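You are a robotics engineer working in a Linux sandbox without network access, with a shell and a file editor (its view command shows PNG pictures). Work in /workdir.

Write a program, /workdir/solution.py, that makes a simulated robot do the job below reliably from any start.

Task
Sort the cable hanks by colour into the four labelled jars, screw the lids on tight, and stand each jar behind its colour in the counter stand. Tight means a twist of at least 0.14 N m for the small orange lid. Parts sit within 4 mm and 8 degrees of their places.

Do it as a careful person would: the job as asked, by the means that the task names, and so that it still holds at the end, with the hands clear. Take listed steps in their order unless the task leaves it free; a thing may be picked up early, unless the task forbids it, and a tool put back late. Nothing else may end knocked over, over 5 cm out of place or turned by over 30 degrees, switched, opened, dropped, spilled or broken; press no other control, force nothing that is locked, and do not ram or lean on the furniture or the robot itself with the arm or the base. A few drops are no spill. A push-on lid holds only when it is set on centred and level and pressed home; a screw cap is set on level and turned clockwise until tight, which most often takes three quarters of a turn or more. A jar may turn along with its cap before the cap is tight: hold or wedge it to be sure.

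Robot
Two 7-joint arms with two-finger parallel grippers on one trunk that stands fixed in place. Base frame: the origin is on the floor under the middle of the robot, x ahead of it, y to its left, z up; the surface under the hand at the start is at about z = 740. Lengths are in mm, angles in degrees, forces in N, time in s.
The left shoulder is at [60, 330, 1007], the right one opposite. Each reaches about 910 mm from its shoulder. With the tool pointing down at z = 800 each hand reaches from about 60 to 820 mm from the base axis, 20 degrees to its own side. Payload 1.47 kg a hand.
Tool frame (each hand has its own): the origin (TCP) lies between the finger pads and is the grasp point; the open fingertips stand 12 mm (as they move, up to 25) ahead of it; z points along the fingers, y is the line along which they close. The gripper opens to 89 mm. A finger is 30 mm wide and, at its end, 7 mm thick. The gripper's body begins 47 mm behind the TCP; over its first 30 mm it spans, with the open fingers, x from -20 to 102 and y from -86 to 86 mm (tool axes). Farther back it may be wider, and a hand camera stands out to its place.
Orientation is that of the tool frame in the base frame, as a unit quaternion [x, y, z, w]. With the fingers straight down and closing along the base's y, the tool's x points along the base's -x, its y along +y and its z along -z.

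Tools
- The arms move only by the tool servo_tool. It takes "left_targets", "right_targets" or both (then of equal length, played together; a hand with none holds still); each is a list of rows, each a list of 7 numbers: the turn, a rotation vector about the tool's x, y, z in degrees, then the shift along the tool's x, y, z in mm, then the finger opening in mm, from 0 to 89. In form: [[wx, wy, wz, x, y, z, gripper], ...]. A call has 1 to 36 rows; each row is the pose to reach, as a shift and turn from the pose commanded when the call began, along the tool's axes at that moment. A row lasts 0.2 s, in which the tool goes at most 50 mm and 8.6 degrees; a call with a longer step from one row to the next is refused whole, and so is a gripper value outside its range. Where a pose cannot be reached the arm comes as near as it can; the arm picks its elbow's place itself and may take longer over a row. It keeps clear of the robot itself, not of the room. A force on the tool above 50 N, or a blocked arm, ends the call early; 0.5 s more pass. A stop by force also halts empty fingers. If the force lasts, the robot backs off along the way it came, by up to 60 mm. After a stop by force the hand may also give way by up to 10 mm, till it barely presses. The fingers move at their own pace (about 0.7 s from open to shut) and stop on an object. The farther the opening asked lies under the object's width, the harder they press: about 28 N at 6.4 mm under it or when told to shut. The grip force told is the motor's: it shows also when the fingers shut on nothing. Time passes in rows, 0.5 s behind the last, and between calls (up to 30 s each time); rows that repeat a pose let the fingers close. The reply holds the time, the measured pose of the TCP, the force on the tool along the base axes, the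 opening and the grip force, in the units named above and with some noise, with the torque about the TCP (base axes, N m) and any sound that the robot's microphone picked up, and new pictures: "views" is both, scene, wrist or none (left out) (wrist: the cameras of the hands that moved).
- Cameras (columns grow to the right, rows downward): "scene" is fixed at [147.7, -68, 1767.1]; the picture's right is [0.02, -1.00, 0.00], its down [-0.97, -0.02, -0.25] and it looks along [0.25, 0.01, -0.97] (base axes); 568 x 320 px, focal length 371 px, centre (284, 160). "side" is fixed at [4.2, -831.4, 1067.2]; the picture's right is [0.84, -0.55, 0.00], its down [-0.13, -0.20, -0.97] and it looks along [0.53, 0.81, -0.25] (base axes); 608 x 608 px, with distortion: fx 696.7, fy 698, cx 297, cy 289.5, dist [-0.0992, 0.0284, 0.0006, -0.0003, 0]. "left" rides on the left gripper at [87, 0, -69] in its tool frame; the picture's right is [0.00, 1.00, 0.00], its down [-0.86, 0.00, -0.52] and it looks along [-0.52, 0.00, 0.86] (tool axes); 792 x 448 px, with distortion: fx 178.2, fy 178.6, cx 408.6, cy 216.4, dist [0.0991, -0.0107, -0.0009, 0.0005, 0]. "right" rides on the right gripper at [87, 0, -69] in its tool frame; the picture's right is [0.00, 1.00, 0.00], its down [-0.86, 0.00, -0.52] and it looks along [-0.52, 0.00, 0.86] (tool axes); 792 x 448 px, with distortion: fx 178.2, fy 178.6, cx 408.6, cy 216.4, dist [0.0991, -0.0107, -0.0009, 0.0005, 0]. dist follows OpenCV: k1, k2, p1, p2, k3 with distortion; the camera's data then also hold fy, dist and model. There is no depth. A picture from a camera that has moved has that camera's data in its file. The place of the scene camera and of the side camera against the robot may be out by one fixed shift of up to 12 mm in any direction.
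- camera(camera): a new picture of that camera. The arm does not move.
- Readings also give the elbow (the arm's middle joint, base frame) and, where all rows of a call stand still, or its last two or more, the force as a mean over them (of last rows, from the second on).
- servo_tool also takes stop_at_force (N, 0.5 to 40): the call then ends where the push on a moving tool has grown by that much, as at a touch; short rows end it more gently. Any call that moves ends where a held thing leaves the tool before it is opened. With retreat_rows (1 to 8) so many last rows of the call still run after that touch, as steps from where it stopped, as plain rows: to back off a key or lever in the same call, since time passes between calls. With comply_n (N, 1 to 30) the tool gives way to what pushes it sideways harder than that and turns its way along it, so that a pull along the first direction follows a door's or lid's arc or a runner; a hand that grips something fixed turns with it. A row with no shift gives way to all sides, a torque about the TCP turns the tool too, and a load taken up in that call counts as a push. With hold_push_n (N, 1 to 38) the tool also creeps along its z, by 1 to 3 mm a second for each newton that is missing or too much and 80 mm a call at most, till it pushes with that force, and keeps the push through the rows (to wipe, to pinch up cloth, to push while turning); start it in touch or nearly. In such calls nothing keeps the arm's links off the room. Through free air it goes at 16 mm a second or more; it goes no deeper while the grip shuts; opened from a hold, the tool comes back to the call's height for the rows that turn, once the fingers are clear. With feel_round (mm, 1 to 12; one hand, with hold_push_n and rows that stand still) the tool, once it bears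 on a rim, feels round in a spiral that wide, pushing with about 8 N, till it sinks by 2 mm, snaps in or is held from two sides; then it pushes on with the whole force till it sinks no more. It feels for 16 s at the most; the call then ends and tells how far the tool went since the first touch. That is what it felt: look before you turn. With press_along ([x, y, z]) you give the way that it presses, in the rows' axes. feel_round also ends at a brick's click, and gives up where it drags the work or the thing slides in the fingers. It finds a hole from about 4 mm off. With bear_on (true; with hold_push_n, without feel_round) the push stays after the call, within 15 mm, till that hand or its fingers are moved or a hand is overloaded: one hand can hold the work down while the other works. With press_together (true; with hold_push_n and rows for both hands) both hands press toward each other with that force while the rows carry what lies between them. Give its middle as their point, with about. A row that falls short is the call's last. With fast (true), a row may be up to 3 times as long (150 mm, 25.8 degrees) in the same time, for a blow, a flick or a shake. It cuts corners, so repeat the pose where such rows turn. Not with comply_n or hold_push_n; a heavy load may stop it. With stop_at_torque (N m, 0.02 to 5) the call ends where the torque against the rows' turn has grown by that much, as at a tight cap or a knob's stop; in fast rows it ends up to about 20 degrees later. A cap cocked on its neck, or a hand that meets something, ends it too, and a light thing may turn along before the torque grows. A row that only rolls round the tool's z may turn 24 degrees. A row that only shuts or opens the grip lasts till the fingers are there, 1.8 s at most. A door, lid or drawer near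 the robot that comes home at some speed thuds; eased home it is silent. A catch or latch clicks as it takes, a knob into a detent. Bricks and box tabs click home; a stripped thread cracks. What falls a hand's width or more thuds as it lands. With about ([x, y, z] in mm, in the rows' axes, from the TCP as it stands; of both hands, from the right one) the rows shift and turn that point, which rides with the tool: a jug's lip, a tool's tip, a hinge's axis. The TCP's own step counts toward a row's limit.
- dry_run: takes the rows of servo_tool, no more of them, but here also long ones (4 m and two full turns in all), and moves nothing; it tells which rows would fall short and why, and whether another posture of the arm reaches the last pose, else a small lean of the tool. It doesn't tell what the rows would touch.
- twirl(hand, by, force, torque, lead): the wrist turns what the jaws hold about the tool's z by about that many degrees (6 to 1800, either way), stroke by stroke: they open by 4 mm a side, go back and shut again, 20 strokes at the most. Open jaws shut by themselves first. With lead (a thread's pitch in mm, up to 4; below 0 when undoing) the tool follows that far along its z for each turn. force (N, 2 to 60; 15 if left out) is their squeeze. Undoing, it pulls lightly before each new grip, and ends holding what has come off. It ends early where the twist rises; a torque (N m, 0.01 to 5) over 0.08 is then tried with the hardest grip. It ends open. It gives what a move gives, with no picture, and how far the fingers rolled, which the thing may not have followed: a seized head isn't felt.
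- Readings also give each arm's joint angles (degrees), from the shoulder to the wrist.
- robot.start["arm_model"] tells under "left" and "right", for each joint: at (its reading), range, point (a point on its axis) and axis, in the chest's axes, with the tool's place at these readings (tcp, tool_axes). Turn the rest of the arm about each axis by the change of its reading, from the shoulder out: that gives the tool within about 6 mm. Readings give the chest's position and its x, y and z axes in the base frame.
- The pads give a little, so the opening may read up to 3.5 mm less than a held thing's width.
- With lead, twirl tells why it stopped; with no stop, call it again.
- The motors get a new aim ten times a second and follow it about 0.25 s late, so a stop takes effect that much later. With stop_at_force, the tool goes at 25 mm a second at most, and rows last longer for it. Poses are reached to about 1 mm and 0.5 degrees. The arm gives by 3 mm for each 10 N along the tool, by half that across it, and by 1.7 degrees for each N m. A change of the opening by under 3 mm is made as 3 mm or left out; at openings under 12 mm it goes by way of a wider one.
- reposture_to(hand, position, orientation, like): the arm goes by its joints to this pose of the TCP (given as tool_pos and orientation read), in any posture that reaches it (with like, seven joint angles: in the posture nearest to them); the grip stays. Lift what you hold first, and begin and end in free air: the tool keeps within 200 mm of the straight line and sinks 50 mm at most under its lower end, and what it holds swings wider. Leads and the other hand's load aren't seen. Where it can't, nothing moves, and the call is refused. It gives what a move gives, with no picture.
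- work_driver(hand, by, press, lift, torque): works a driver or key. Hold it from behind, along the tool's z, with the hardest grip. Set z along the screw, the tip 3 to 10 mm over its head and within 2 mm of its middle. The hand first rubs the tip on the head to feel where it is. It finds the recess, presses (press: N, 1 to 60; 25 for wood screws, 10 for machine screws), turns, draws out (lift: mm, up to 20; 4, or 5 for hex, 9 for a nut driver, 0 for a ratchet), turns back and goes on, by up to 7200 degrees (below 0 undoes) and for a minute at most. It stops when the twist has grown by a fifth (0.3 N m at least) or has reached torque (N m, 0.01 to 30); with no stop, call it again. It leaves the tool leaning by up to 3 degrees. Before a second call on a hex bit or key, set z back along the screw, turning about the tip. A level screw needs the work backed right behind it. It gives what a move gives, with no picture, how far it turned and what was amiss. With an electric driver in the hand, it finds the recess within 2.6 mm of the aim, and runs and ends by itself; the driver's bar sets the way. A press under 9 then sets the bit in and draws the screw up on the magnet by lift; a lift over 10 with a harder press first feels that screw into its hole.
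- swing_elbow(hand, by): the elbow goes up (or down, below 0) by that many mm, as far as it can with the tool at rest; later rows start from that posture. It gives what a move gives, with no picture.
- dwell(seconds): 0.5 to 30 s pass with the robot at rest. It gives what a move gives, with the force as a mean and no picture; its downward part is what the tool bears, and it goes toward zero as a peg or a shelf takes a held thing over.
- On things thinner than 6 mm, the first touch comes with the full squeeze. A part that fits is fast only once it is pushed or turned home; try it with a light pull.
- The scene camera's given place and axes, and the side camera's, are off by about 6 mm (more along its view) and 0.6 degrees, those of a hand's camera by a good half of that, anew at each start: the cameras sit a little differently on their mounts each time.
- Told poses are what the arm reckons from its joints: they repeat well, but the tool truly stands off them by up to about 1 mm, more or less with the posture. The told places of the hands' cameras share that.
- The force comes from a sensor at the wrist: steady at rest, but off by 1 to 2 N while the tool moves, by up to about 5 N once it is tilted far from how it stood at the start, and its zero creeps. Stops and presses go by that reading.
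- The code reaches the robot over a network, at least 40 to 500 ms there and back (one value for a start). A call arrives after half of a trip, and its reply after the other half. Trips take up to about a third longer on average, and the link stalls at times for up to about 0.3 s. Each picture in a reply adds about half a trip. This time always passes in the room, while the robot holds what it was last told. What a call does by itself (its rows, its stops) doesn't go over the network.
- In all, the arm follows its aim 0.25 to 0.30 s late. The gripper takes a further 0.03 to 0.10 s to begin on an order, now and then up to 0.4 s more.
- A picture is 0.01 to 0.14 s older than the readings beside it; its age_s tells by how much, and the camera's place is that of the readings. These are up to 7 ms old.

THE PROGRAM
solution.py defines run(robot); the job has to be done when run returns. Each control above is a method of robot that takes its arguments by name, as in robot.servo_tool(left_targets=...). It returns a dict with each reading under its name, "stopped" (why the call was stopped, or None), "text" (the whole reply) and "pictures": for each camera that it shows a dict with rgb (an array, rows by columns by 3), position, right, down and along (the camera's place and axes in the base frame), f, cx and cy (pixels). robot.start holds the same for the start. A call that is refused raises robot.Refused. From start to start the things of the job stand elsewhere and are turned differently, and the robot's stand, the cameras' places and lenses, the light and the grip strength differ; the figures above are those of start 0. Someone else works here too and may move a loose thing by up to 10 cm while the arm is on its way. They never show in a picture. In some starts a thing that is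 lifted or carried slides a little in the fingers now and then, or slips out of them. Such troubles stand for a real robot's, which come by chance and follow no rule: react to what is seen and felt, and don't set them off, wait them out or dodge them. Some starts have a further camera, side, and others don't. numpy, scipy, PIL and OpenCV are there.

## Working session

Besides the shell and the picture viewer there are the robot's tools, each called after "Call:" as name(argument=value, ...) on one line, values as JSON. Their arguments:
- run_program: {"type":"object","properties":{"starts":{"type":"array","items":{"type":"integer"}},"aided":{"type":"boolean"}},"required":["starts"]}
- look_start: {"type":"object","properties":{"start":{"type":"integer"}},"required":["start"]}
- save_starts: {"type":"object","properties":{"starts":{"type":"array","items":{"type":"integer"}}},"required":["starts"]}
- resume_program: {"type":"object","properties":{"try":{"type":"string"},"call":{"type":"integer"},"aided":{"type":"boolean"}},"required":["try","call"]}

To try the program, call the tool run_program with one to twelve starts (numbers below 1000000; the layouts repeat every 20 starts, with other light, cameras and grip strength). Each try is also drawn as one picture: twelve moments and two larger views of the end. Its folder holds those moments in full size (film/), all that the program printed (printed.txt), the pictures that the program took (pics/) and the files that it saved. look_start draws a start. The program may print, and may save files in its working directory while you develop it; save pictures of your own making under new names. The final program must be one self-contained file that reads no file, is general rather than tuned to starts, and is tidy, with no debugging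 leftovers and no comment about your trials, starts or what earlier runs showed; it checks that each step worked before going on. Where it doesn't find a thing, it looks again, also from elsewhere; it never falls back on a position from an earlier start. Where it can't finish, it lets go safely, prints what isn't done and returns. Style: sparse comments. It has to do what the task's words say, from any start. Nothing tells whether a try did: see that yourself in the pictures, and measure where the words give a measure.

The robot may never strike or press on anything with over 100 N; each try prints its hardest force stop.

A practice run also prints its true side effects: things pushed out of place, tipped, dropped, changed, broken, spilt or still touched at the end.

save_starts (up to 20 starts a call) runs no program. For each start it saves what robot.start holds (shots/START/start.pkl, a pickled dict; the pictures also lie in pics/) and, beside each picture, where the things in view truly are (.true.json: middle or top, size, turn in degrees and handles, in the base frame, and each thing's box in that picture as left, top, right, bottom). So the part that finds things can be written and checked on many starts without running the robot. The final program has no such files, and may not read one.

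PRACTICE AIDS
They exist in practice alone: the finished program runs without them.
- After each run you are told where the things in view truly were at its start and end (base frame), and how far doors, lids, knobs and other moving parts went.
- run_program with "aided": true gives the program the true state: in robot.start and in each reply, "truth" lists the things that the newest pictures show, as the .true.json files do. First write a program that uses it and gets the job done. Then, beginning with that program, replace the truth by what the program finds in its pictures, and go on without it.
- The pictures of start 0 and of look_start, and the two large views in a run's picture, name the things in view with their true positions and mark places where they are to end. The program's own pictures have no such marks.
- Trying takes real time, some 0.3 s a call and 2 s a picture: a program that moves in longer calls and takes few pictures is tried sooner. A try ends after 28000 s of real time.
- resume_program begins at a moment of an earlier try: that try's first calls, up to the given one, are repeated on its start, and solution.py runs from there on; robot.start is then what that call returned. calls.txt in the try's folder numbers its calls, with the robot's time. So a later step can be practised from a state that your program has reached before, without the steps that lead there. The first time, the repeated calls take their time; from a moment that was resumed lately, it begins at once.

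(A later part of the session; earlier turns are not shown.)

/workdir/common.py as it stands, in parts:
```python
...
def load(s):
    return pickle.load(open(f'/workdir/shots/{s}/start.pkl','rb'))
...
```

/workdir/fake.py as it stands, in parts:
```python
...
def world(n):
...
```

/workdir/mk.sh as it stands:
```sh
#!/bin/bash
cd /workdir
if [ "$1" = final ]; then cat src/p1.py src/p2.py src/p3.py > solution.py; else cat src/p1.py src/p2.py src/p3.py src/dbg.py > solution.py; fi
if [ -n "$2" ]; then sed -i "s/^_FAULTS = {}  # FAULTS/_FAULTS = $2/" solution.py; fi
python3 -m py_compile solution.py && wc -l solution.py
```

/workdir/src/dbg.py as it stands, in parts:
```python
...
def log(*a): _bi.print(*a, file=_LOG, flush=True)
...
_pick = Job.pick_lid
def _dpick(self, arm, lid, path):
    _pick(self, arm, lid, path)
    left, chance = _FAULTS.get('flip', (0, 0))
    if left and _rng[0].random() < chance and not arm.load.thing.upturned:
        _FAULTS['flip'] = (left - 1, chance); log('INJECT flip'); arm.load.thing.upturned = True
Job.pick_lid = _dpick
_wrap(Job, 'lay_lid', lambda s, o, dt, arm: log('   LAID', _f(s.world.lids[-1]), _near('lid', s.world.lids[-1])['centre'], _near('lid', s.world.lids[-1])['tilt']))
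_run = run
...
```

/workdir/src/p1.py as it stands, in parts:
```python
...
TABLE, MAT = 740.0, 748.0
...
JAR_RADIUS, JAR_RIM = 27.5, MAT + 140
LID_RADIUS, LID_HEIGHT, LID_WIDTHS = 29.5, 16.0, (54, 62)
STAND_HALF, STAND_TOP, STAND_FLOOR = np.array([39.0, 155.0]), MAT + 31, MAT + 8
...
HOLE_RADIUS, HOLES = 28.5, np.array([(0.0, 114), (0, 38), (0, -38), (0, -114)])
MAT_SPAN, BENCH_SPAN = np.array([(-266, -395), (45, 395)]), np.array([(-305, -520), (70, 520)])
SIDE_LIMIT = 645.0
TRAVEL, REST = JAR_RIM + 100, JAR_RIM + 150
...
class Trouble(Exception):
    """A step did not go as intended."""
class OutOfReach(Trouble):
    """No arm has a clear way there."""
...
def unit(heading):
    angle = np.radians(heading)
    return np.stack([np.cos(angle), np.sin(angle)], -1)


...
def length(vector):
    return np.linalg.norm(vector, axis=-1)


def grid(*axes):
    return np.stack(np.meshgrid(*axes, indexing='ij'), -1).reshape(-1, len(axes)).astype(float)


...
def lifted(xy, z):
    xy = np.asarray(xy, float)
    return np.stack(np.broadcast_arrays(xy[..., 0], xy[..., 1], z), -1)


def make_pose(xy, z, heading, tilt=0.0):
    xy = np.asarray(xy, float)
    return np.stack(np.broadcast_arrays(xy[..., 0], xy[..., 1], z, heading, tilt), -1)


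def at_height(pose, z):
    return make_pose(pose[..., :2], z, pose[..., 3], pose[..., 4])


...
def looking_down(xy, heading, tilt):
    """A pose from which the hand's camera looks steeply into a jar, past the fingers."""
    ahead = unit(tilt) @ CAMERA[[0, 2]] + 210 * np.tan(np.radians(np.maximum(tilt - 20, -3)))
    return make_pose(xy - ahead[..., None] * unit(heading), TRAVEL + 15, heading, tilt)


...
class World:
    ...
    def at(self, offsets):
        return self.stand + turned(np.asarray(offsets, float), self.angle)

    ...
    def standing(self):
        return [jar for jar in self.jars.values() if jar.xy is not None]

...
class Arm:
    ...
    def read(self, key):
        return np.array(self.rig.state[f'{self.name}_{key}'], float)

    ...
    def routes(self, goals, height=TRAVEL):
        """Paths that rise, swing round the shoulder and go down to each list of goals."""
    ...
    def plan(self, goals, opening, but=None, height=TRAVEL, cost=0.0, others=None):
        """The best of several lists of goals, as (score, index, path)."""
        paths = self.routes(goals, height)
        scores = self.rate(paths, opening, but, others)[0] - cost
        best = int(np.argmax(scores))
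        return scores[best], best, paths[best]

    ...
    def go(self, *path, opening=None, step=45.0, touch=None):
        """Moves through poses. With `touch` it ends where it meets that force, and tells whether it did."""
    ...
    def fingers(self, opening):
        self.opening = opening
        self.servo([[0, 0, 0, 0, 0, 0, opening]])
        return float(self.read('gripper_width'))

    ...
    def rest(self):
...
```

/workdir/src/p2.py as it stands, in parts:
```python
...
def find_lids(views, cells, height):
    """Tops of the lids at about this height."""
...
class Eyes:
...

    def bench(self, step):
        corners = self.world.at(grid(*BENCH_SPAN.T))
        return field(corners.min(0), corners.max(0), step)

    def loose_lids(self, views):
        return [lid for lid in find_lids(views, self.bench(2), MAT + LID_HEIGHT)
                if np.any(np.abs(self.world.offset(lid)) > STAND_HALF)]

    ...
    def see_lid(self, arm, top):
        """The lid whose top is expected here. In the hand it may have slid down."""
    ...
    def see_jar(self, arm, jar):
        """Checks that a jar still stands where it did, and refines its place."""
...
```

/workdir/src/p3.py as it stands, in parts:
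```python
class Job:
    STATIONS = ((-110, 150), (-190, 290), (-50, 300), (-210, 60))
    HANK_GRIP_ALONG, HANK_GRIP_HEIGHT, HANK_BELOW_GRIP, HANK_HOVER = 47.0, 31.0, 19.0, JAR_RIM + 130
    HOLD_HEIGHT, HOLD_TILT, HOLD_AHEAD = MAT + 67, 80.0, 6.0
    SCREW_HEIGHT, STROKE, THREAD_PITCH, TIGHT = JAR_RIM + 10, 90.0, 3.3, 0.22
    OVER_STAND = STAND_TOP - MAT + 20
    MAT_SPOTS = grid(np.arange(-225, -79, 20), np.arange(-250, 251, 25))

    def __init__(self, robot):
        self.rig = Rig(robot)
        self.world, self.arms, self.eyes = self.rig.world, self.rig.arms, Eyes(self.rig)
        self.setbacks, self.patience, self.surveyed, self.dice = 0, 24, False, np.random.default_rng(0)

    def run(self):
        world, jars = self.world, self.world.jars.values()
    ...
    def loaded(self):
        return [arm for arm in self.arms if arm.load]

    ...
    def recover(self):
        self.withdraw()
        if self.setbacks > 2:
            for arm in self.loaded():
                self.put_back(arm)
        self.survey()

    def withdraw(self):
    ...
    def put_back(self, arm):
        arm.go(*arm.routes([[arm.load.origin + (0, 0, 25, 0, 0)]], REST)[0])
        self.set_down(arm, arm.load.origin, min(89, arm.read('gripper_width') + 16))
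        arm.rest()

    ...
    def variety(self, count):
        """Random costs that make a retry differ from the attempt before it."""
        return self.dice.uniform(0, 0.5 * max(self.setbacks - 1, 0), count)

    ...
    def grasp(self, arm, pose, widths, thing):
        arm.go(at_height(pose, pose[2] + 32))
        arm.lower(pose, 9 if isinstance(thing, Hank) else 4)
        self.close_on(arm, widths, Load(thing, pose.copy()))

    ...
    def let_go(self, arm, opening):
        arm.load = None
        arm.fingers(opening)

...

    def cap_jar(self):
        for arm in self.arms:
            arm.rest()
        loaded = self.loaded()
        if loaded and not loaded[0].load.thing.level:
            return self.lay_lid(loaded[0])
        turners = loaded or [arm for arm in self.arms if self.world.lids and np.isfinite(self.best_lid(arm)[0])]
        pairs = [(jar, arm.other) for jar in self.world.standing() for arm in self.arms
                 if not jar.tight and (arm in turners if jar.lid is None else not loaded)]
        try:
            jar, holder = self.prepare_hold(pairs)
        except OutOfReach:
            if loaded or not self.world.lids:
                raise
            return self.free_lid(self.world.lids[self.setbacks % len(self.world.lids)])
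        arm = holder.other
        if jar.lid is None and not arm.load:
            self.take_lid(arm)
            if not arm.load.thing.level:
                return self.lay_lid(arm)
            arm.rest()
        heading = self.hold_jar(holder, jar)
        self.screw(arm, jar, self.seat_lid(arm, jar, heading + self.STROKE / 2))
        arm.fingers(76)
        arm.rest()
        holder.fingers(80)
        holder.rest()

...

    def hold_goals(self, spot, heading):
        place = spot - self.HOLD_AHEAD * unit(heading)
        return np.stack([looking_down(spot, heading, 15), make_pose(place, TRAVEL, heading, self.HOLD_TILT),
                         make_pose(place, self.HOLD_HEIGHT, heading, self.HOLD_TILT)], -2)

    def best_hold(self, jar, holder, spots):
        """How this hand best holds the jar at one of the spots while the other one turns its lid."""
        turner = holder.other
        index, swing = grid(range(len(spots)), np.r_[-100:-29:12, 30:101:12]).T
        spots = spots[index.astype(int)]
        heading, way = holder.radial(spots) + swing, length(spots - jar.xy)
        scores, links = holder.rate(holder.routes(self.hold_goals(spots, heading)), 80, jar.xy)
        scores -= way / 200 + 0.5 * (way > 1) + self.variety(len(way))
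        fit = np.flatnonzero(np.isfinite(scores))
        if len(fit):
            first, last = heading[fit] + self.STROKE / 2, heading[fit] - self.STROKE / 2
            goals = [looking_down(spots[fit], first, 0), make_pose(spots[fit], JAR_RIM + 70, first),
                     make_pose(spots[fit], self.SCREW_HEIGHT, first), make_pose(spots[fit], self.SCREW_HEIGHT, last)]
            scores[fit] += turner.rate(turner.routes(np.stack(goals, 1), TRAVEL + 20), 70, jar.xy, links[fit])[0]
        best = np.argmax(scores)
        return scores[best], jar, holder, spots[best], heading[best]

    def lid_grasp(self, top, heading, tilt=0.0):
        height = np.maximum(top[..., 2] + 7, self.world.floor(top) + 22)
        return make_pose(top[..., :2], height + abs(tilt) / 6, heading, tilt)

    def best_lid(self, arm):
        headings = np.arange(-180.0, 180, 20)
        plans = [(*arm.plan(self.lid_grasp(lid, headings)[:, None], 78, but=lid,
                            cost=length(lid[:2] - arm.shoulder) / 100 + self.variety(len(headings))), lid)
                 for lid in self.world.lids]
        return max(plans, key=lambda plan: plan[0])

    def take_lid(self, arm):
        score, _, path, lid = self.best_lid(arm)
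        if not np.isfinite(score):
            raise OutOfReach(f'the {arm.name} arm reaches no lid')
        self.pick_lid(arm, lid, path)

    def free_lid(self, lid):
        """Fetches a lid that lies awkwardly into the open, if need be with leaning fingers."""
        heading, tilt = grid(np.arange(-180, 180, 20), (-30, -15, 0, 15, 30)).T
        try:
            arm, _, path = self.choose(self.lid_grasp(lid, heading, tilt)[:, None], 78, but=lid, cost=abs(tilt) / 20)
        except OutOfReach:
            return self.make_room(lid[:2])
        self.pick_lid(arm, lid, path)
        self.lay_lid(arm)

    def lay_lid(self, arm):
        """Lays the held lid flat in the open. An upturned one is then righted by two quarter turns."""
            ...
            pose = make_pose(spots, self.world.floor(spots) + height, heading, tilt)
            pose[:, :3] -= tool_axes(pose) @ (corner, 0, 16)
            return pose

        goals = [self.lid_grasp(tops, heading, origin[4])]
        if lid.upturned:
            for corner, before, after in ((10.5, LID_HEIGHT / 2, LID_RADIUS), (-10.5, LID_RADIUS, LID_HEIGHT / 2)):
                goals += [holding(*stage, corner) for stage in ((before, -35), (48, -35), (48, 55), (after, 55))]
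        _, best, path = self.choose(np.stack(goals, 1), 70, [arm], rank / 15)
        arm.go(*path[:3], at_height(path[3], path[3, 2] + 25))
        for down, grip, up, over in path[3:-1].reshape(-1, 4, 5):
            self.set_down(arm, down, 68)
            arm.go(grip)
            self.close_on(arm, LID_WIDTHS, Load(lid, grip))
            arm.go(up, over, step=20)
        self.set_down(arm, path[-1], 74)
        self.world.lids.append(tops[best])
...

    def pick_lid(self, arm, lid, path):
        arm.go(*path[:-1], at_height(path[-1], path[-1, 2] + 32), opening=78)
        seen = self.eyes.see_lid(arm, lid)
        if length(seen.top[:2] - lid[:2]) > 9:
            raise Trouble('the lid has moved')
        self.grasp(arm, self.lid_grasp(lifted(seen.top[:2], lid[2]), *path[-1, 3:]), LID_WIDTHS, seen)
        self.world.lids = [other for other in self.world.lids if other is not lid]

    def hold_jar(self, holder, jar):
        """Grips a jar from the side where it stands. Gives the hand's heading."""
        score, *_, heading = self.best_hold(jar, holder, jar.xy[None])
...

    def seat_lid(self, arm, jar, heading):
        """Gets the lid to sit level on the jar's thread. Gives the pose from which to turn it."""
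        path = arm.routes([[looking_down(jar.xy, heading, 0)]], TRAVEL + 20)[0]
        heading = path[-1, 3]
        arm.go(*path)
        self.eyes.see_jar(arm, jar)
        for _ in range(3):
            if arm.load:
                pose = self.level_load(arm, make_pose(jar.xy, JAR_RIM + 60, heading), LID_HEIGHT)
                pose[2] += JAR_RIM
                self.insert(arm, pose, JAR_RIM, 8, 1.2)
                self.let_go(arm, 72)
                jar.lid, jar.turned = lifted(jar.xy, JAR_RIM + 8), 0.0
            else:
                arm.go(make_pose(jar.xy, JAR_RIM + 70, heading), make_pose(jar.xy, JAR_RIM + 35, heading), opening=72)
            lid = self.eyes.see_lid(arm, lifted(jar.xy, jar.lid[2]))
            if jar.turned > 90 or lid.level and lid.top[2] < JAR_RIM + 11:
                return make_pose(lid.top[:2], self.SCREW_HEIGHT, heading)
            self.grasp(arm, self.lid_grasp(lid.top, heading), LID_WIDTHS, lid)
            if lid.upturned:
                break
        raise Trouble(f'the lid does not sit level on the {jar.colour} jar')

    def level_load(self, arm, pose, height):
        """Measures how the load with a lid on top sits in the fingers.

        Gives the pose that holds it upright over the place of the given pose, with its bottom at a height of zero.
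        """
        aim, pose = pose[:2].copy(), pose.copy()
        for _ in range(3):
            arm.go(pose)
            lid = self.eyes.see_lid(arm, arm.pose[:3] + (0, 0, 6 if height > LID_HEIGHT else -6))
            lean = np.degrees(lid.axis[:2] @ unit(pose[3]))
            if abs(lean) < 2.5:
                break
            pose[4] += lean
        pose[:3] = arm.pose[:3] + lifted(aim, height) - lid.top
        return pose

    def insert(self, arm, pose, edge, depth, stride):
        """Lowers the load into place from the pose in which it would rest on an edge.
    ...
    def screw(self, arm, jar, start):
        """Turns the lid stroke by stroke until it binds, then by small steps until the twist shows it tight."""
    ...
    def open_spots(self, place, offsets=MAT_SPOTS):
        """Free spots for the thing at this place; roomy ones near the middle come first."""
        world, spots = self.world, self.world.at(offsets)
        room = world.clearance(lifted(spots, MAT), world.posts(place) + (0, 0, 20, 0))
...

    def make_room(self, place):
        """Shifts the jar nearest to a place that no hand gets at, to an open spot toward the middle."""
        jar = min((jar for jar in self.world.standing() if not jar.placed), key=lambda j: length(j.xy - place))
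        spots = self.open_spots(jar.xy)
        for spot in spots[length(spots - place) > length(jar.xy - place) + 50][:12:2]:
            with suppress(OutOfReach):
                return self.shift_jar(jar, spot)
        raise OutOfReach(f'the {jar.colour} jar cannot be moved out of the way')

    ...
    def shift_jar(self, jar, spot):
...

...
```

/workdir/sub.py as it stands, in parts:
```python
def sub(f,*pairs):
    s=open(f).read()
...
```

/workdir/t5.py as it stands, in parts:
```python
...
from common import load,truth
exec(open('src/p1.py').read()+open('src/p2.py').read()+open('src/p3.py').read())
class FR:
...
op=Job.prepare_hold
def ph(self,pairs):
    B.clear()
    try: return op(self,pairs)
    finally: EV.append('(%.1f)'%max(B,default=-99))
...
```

```bash
cd /workdir; echo "regrasps at seat:"; grep -l "seat_lid/grasp" runs/01[2-9]_*/log.txt | wc -l; echo "insert tries (lids):"; for f in runs/016_*/log.txt; do awk '/seat_lid\/level_load\/go/{if(n)printf n" "; n=0} /seat_lid\/insert\/feel/{n++} END{printf n" | "}' $f; done; echo
cat > e4.py <<'E'
from sub import sub
import re
s=open('src/p3.py').read()
a=s.index('    def cap_jar(self):'); b=s.index('    def hold_goals(self')
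s=s[:a]+'''    def cap_jar(self):
        for arm in self.arms:
            arm.rest()
        jar, holder = self.prepare_hold()
        if jar.lid is None:
            self.bring_lid(jar)
        else:
            self.tighten(jar, holder)

    def prepare_hold(self):
        """Chooses a jar and the hand that will hold it. An open jar that stands awkwardly is shifted first."""
        pairs = [(jar, arm) for jar in self.world.standing() for arm in self.arms if not jar.tight]
        options = [self.best_hold(jar, holder, jar.xy[None]) for jar, holder in pairs]
        lidded = [option for option in options if option[1].lid is not None and np.isfinite(option[0])]
        if not lidded and all(option[0] < -2.2 for option in options):
            options += [self.best_hold(jar, holder, np.vstack([jar.xy, self.open_spots(jar.xy)]))
                        for jar, holder in pairs if jar.lid is None]
        for score, jar, holder, spot, _ in sorted(lidded or options, key=lambda option: -option[0]):
            if np.isfinite(score):
                with suppress(OutOfReach):
                    if length(spot - jar.xy) > 1:
                        self.shift_jar(jar, spot)
                    return jar, holder
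        raise OutOfReach('no jar can be held while its lid is turned')

'''+s[b:]
a=s.index('    def best_lid(self, arm):'); b=s.index('    def free_lid(self')
s=s[:a]+'''    def bring_lid(self, jar):
        """Takes the handiest lid and sets it on the jar."""
        lids, plans = self.world.lids, []
        if not lids:
            raise Trouble('a lid is missing')
        first, turn = grid(np.arange(-180, 180, 20), (-60, 0, 60)).T
        over = [make_pose(jar.xy - back * unit(first + turn), self.LID_CARRY, first + turn) for back in (72, 0)]
        for lid in lids:
            take, cost = self.lid_grasp(lid, first), length(lid[:2] - jar.xy) / 150 + self.variety(len(first))
            goals = np.stack([take, at_height(take, self.LID_CARRY), *over], 1)
            plans += [(*arm.plan(goals, 78, but=lid, cost=cost), arm, lid) for arm in self.arms]
        score, _, path, arm, lid = max(plans, key=lambda plan: plan[0])
        if not np.isfinite(score):
            return self.free_lid(lids[self.setbacks % len(lids)])
        if not self.pick_lid(arm, lid, path[:4]):
            return
        if not arm.load.thing.level:
            return self.lay_lid(arm)
        arm.go(*path[4:6])
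        self.eyes.see_jar(arm, jar)
        pose = self.level_load(arm, make_pose(jar.xy, *path[-1, 2:]), LID_HEIGHT)
        pose[2] += JAR_RIM
        self.insert(arm, pose, JAR_RIM, 8, 1.2)
        self.let_go(arm, 72)
        jar.lid, jar.turned = lifted(jar.xy, JAR_RIM + 8), 0.0

'''+s[b:]
a=s.index('    def seat_lid(self'); b=s.index('    def level_load(self')
s=s[:a]+'''    def tighten(self, jar, holder):
        """One hand holds the jar while the other screws its lid down, or takes off a lid that sits badly."""
        arm, heading = holder.other, self.hold_jar(holder, jar) + self.STROKE / 2
        arm.go(*arm.routes([[make_pose(jar.xy, JAR_RIM + 35, heading)]], TRAVEL + 20)[0], opening=72)
        lid, heading = self.eyes.see_lid(arm, lifted(jar.xy, jar.lid[2])), arm.pose[3]
        if jar.turned > 90 or lid.level and lid.top[2] < JAR_RIM + 11:
            self.screw(arm, jar, make_pose(lid.top[:2], self.SCREW_HEIGHT, heading))
            arm.fingers(76)
        else:
            self.grasp(arm, self.lid_grasp(lid.top, heading), LID_WIDTHS, lid)
            jar.lid = None
        arm.rest()
        holder.fingers(80)
        holder.rest()
        if arm.load:
            self.lay_lid(arm)

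'''+s[b:]
open('src/p3.py','w').write(s)
sub('src/p3.py',
('''        self.pick_lid(arm, lid, path)
        self.lay_lid(arm)
''','''        if self.pick_lid(arm, lid, path):
            self.lay_lid(arm)
'''),
('''    def pick_lid(self, arm, lid, path):
''','''    def pick_lid(self, arm, lid, path):
        """Takes a lid and tells whether it did. One that lies off the planned place is only noted there."""
'''),
('''        if length(seen.top[:2] - lid[:2]) > 9:
            raise Trouble('the lid has moved')
        self.grasp(arm, self.lid_grasp(lifted(seen.top[:2], lid[2]), *path[-1, 3:]), LID_WIDTHS, seen)
        self.world.lids = [other for other in self.world.lids if other is not lid]
''','''        if length(seen.top[:2] - lid[:2]) > 9:
            lid[:2] = seen.top[:2]
            return False
        self.grasp(arm, self.lid_grasp(seen.top, *path[-1, 3:]), LID_WIDTHS, seen)
        self.world.lids = [other for other in self.world.lids if other is not lid]
        return True
'''),
('''            first, last = heading[fit] + self.STROKE / 2, heading[fit] - self.STROKE / 2
            goals = [looking_down(spots[fit], first, 0), make_pose(spots[fit], JAR_RIM + 70, first),
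                     make_pose(spots[fit], self.SCREW_HEIGHT, first), make_pose(spots[fit], self.SCREW_HEIGHT, last)]
''','''            goals = [make_pose(spots[fit], self.SCREW_HEIGHT, heading[fit] + way * self.STROKE) for way in (0.5, -0.5)]
'''),
('''70, [arm], rank / 15)''','''70, [arm], rank / 15, height=self.LID_CARRY)'''),
('''    OVER_STAND = STAND_TOP - MAT + 20
''','''    LID_CARRY, OVER_STAND = JAR_RIM + 58, STAND_TOP - MAT + 20
'''),
('''        if self.setbacks > 2:
            for arm in self.loaded():
                self.put_back(arm)
''','''        for arm in self.loaded():
            if self.setbacks > 2 or isinstance(arm.load.thing, Lid):
                self.put_back(arm)
'''),
('''        jar = min((jar for jar in self.world.standing() if not jar.placed), key=lambda j: length(j.xy - place))
''','''        movable = [jar for jar in self.world.standing() if not jar.placed and (jar.tight or jar.lid is None)]
        if not movable:
            raise OutOfReach(f'no arm has a clear way to {place.round()}')
        jar = min(movable, key=lambda jar: length(jar.xy - place))
'''))
sub('src/p1.py',
('''MAT_SPAN, BENCH_SPAN = np.array([(-266, -395), (45, 395)]), np.array([(-305, -520), (70, 520)])''',
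 '''MAT_SPAN, BENCH_SPAN = np.array([(-266, -395), (45, 395)]), np.array([(-305, -520), (70, 520)])
TABLE_SPAN = np.array([(-305, -660), (200, 660)])'''))
sub('src/p2.py',
('''    def bench(self, step):
        corners = self.world.at(grid(*BENCH_SPAN.T))''','''    def bench(self, step, span=BENCH_SPAN):
        corners = self.world.at(grid(*span.T))'''),
('''find_lids(views, self.bench(2), MAT + LID_HEIGHT)''','''find_lids(views, self.bench(2, TABLE_SPAN), MAT + LID_HEIGHT)'''))
sub('src/dbg.py',
("    _pick(self, arm, lid, path)\n","    if not _pick(self, arm, lid, path): log('   OFF'); return False\n"),
("arm.load.thing.upturned = True\n","arm.load.thing.upturned = True\n    return True\n"))
sub('t5.py',("def ph(self,pairs):","def ph(self):"),("op(self,pairs)","op(self)"))
E
python3 e4.py && ./mk.sh && (python3 t5.py 0 1 2 3 4 5 6 7 > o1.txt & python3 t5.py 8 9 10 11 12 13 15 16 18 > o2.txt; wait; cat o1.txt o2.txt)
```

```text
regrasps at seat:
0
insert tries (lids):
3 1 1 3 | 1 3 3 1 | 2 1 7 1 | 1 3 1 3 | 4 1 2 4 | 3 1 1 1 | 1 3 1 5 | 5 2 1 4 | 1 3 10 3 | 3 3 3 1 | 1 1 4 5 | 1 1 1 5 | 
1518 solution.py
0 [549. -65.] 819 25 28 r r r r l l l l-25 (-1.5) l (-1.5) cap:p[-76. 195.] (-1.9) l (-1.3) cap:g[-131. -100.] l SHIFT (-2.5) r (-1.3) cap:b[-85.  50.] r SHIFT (-99.0) r (-1.5) cap:w[ -85. -250.] r l r r
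1 [ 499. -115.] 835 25 34 r r r r l l l l (-1.9) l (-1.9) cap:p[-76. 195.] r SHIFT (-2.2) l (-1.4) cap:g[ -85. -100.] r SHIFT (-3.8) r (-1.4) cap:b[-85.  50.] r SHIFT (-99.0) r (-2.2) cap:w[-125. -200.] r l r r
2 [599.  85.] 796 21 18 r r r r-25 l l l l-25 (-0.7) r (-0.7) cap:w[ -76. -195.] (-1.8) r (-1.4) cap:b[-131.  100.] (-1.9) r (-1.2) cap:g[-131. -100.] l SHIFT (-99.0) l (-0.9) cap:p[-165.  200.] l l l l
3 [499.  35.] 837 25 26 l l l l r r r r (-2.2) r (-1.9) cap:b[-124.   92.] r SHIFT (-3.1) l (-1.2) cap:w[ -85. -250.] (-2.2) r (-2.2) cap:g[-131. -100.] l SHIFT (-99.0) l (-1.5) cap:p[-85. 250.] r l l r
4 [499.  85.] 849 25 24 l l l l r r r r-25 (-1.7) r (-1.7) cap:w[ -76. -195.] (-2.1) r (-2.1) cap:b[-131.  100.] r SHIFT (-3.6) l (-1.7) cap:g[-165. -250.] l SHIFT (-99.0) r (-2.0) cap:p[-85.   0.] l l r l
5 [599. -15.] 778 23 16 r r r r l l l l-25 (-1.3) l (-1.3) cap:p[-76. 195.] (-1.5) r (-0.9) cap:w[ -76. -195.] (-0.9) r (-0.9) cap:g[-113. -100.] (-1.7) r (-0.9) cap:b[-131.  100.] r l r r15
6 [599.  35.] 807 25 18 l l l l r r r r (-0.9) r (-0.9) cap:w[ -62. -210.] (-1.8) l (-1.8) cap:b[-128.  113.] (-1.8) r (-0.9) cap:g[-131. -100.] l SHIFT (-99.0) l (-0.9) cap:p[-125.  250.] r l l r15
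7 [ 649. -115.] 799 23 16 r r r r l l l l (-0.8) l (-0.8) cap:p[-76. 195.] (-1.3) l (-1.2) cap:b[-131.  100.] (-1.8) r (-1.8) cap:g[-125. -114.] r SHIFT (-99.0) r (-0.7) cap:w[-165.   -0.] r l15 HIGH r15 r
8 [549.  35.] 810 24 29 r r r r-25 l l l l (-1.9) r (-1.1) cap:b[-122.   91.] r SHIFT (-2.5) l (-0.9) cap:w[-105. -225.] (-1.3) r (-1.3) cap:g[-131. -100.] l SHIFT (-99.0) l (-0.9) cap:p[-85. 250.] r l r r15
9 [ 649. -115.] 791 22 20 l l l l r r r r-25 (-0.8) r (-0.8) cap:p[-89. 200.] (-1.4) l (-1.2) cap:b[-131.  100.] (-1.6) r (-1.3) cap:g[-131. -100.] r SHIFT (-99.0) r (-0.8) cap:w[-165.   -0.] r r HIGH r15 r
10 [649. -65.] 795 23 20 r r r r l l l l (-0.8) l (-0.8) cap:p[-76. 195.] (-1.0) l (-1.0) cap:b[-131.  100.] (-1.6) r (-1.5) cap:g[-131. -100.] r SHIFT (-99.0) r (-0.8) cap:w[-185. -225.] r l15 r r15
11 [ 649. -115.] 799 23 16 r r r r l l l l (-0.8) l (-0.8) cap:p[-76. 195.] (-1.3) l (-1.2) cap:b[-131.  100.] (-1.6) r (-1.3) cap:g[-131. -100.] r SHIFT (-99.0) r (-0.8) cap:w[-165.   -0.] r l15 HIGH r15 r
12 [649.  85.] 802 22 19 l l l l r r r r (-0.7) r (-0.7) cap:w[ -76. -195.] (-1.5) r (-1.2) cap:g[-131. -100.] (-1.6) l (-1.6) cap:b[-131.  100.] l SHIFT (-99.0) l (-1.2) cap:p[-185.  225.] l l15 l l
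13 [499. -15.] 830 26 28 r r r r l l l l-25 r SHIFT (-2.3) r (-1.3) cap:w[ -85. -250.] (-1.8) l (-1.4) cap:g[-131. -100.] l SHIFT (-2.4) r (-1.4) cap:p[-85. 250.] (-1.6) l (-1.5) cap:b[-131.  100.] r l r r
15 [549. -15.] 805 24 19 l l l l-25 r r r r-25 (-1.7) l (-1.7) cap:p[-76. 195.] (-2.0) r (-1.3) cap:g[-131. -100.] (-2.2) r (-1.3) cap:b[-131.  100.] r SHIFT (-2.5) r (-0.9) cap:w[-105. -250.] r l r r
16 [649.  35.] 803 24 18 l l l l r r r r-25 (-1.4) r (-1.4) cap:w[ -76. -195.] (-1.5) r (-0.7) cap:g[-131. -100.] (-1.6) l (-1.6) cap:b[-131.  100.] l SHIFT (-99.0) l (-0.8) cap:p[-145.  200.] r l r r30
18 [649. -65.] 803 23 15 r r r r l l l l-25 (-0.8) l (-0.8) cap:p[-76. 195.] (-1.5) l (-1.0) cap:b[-131.  100.] (-1.6) r (-1.3) cap:g[-131. -100.] r SHIFT (-99.0) r (-1.2) cap:w[-185. -250.] r l15 r r15
```

```bash
cd /workdir; ./mk.sh dev "dict(lid=(2,0.3))"
```

```text
1518 solution.py
```

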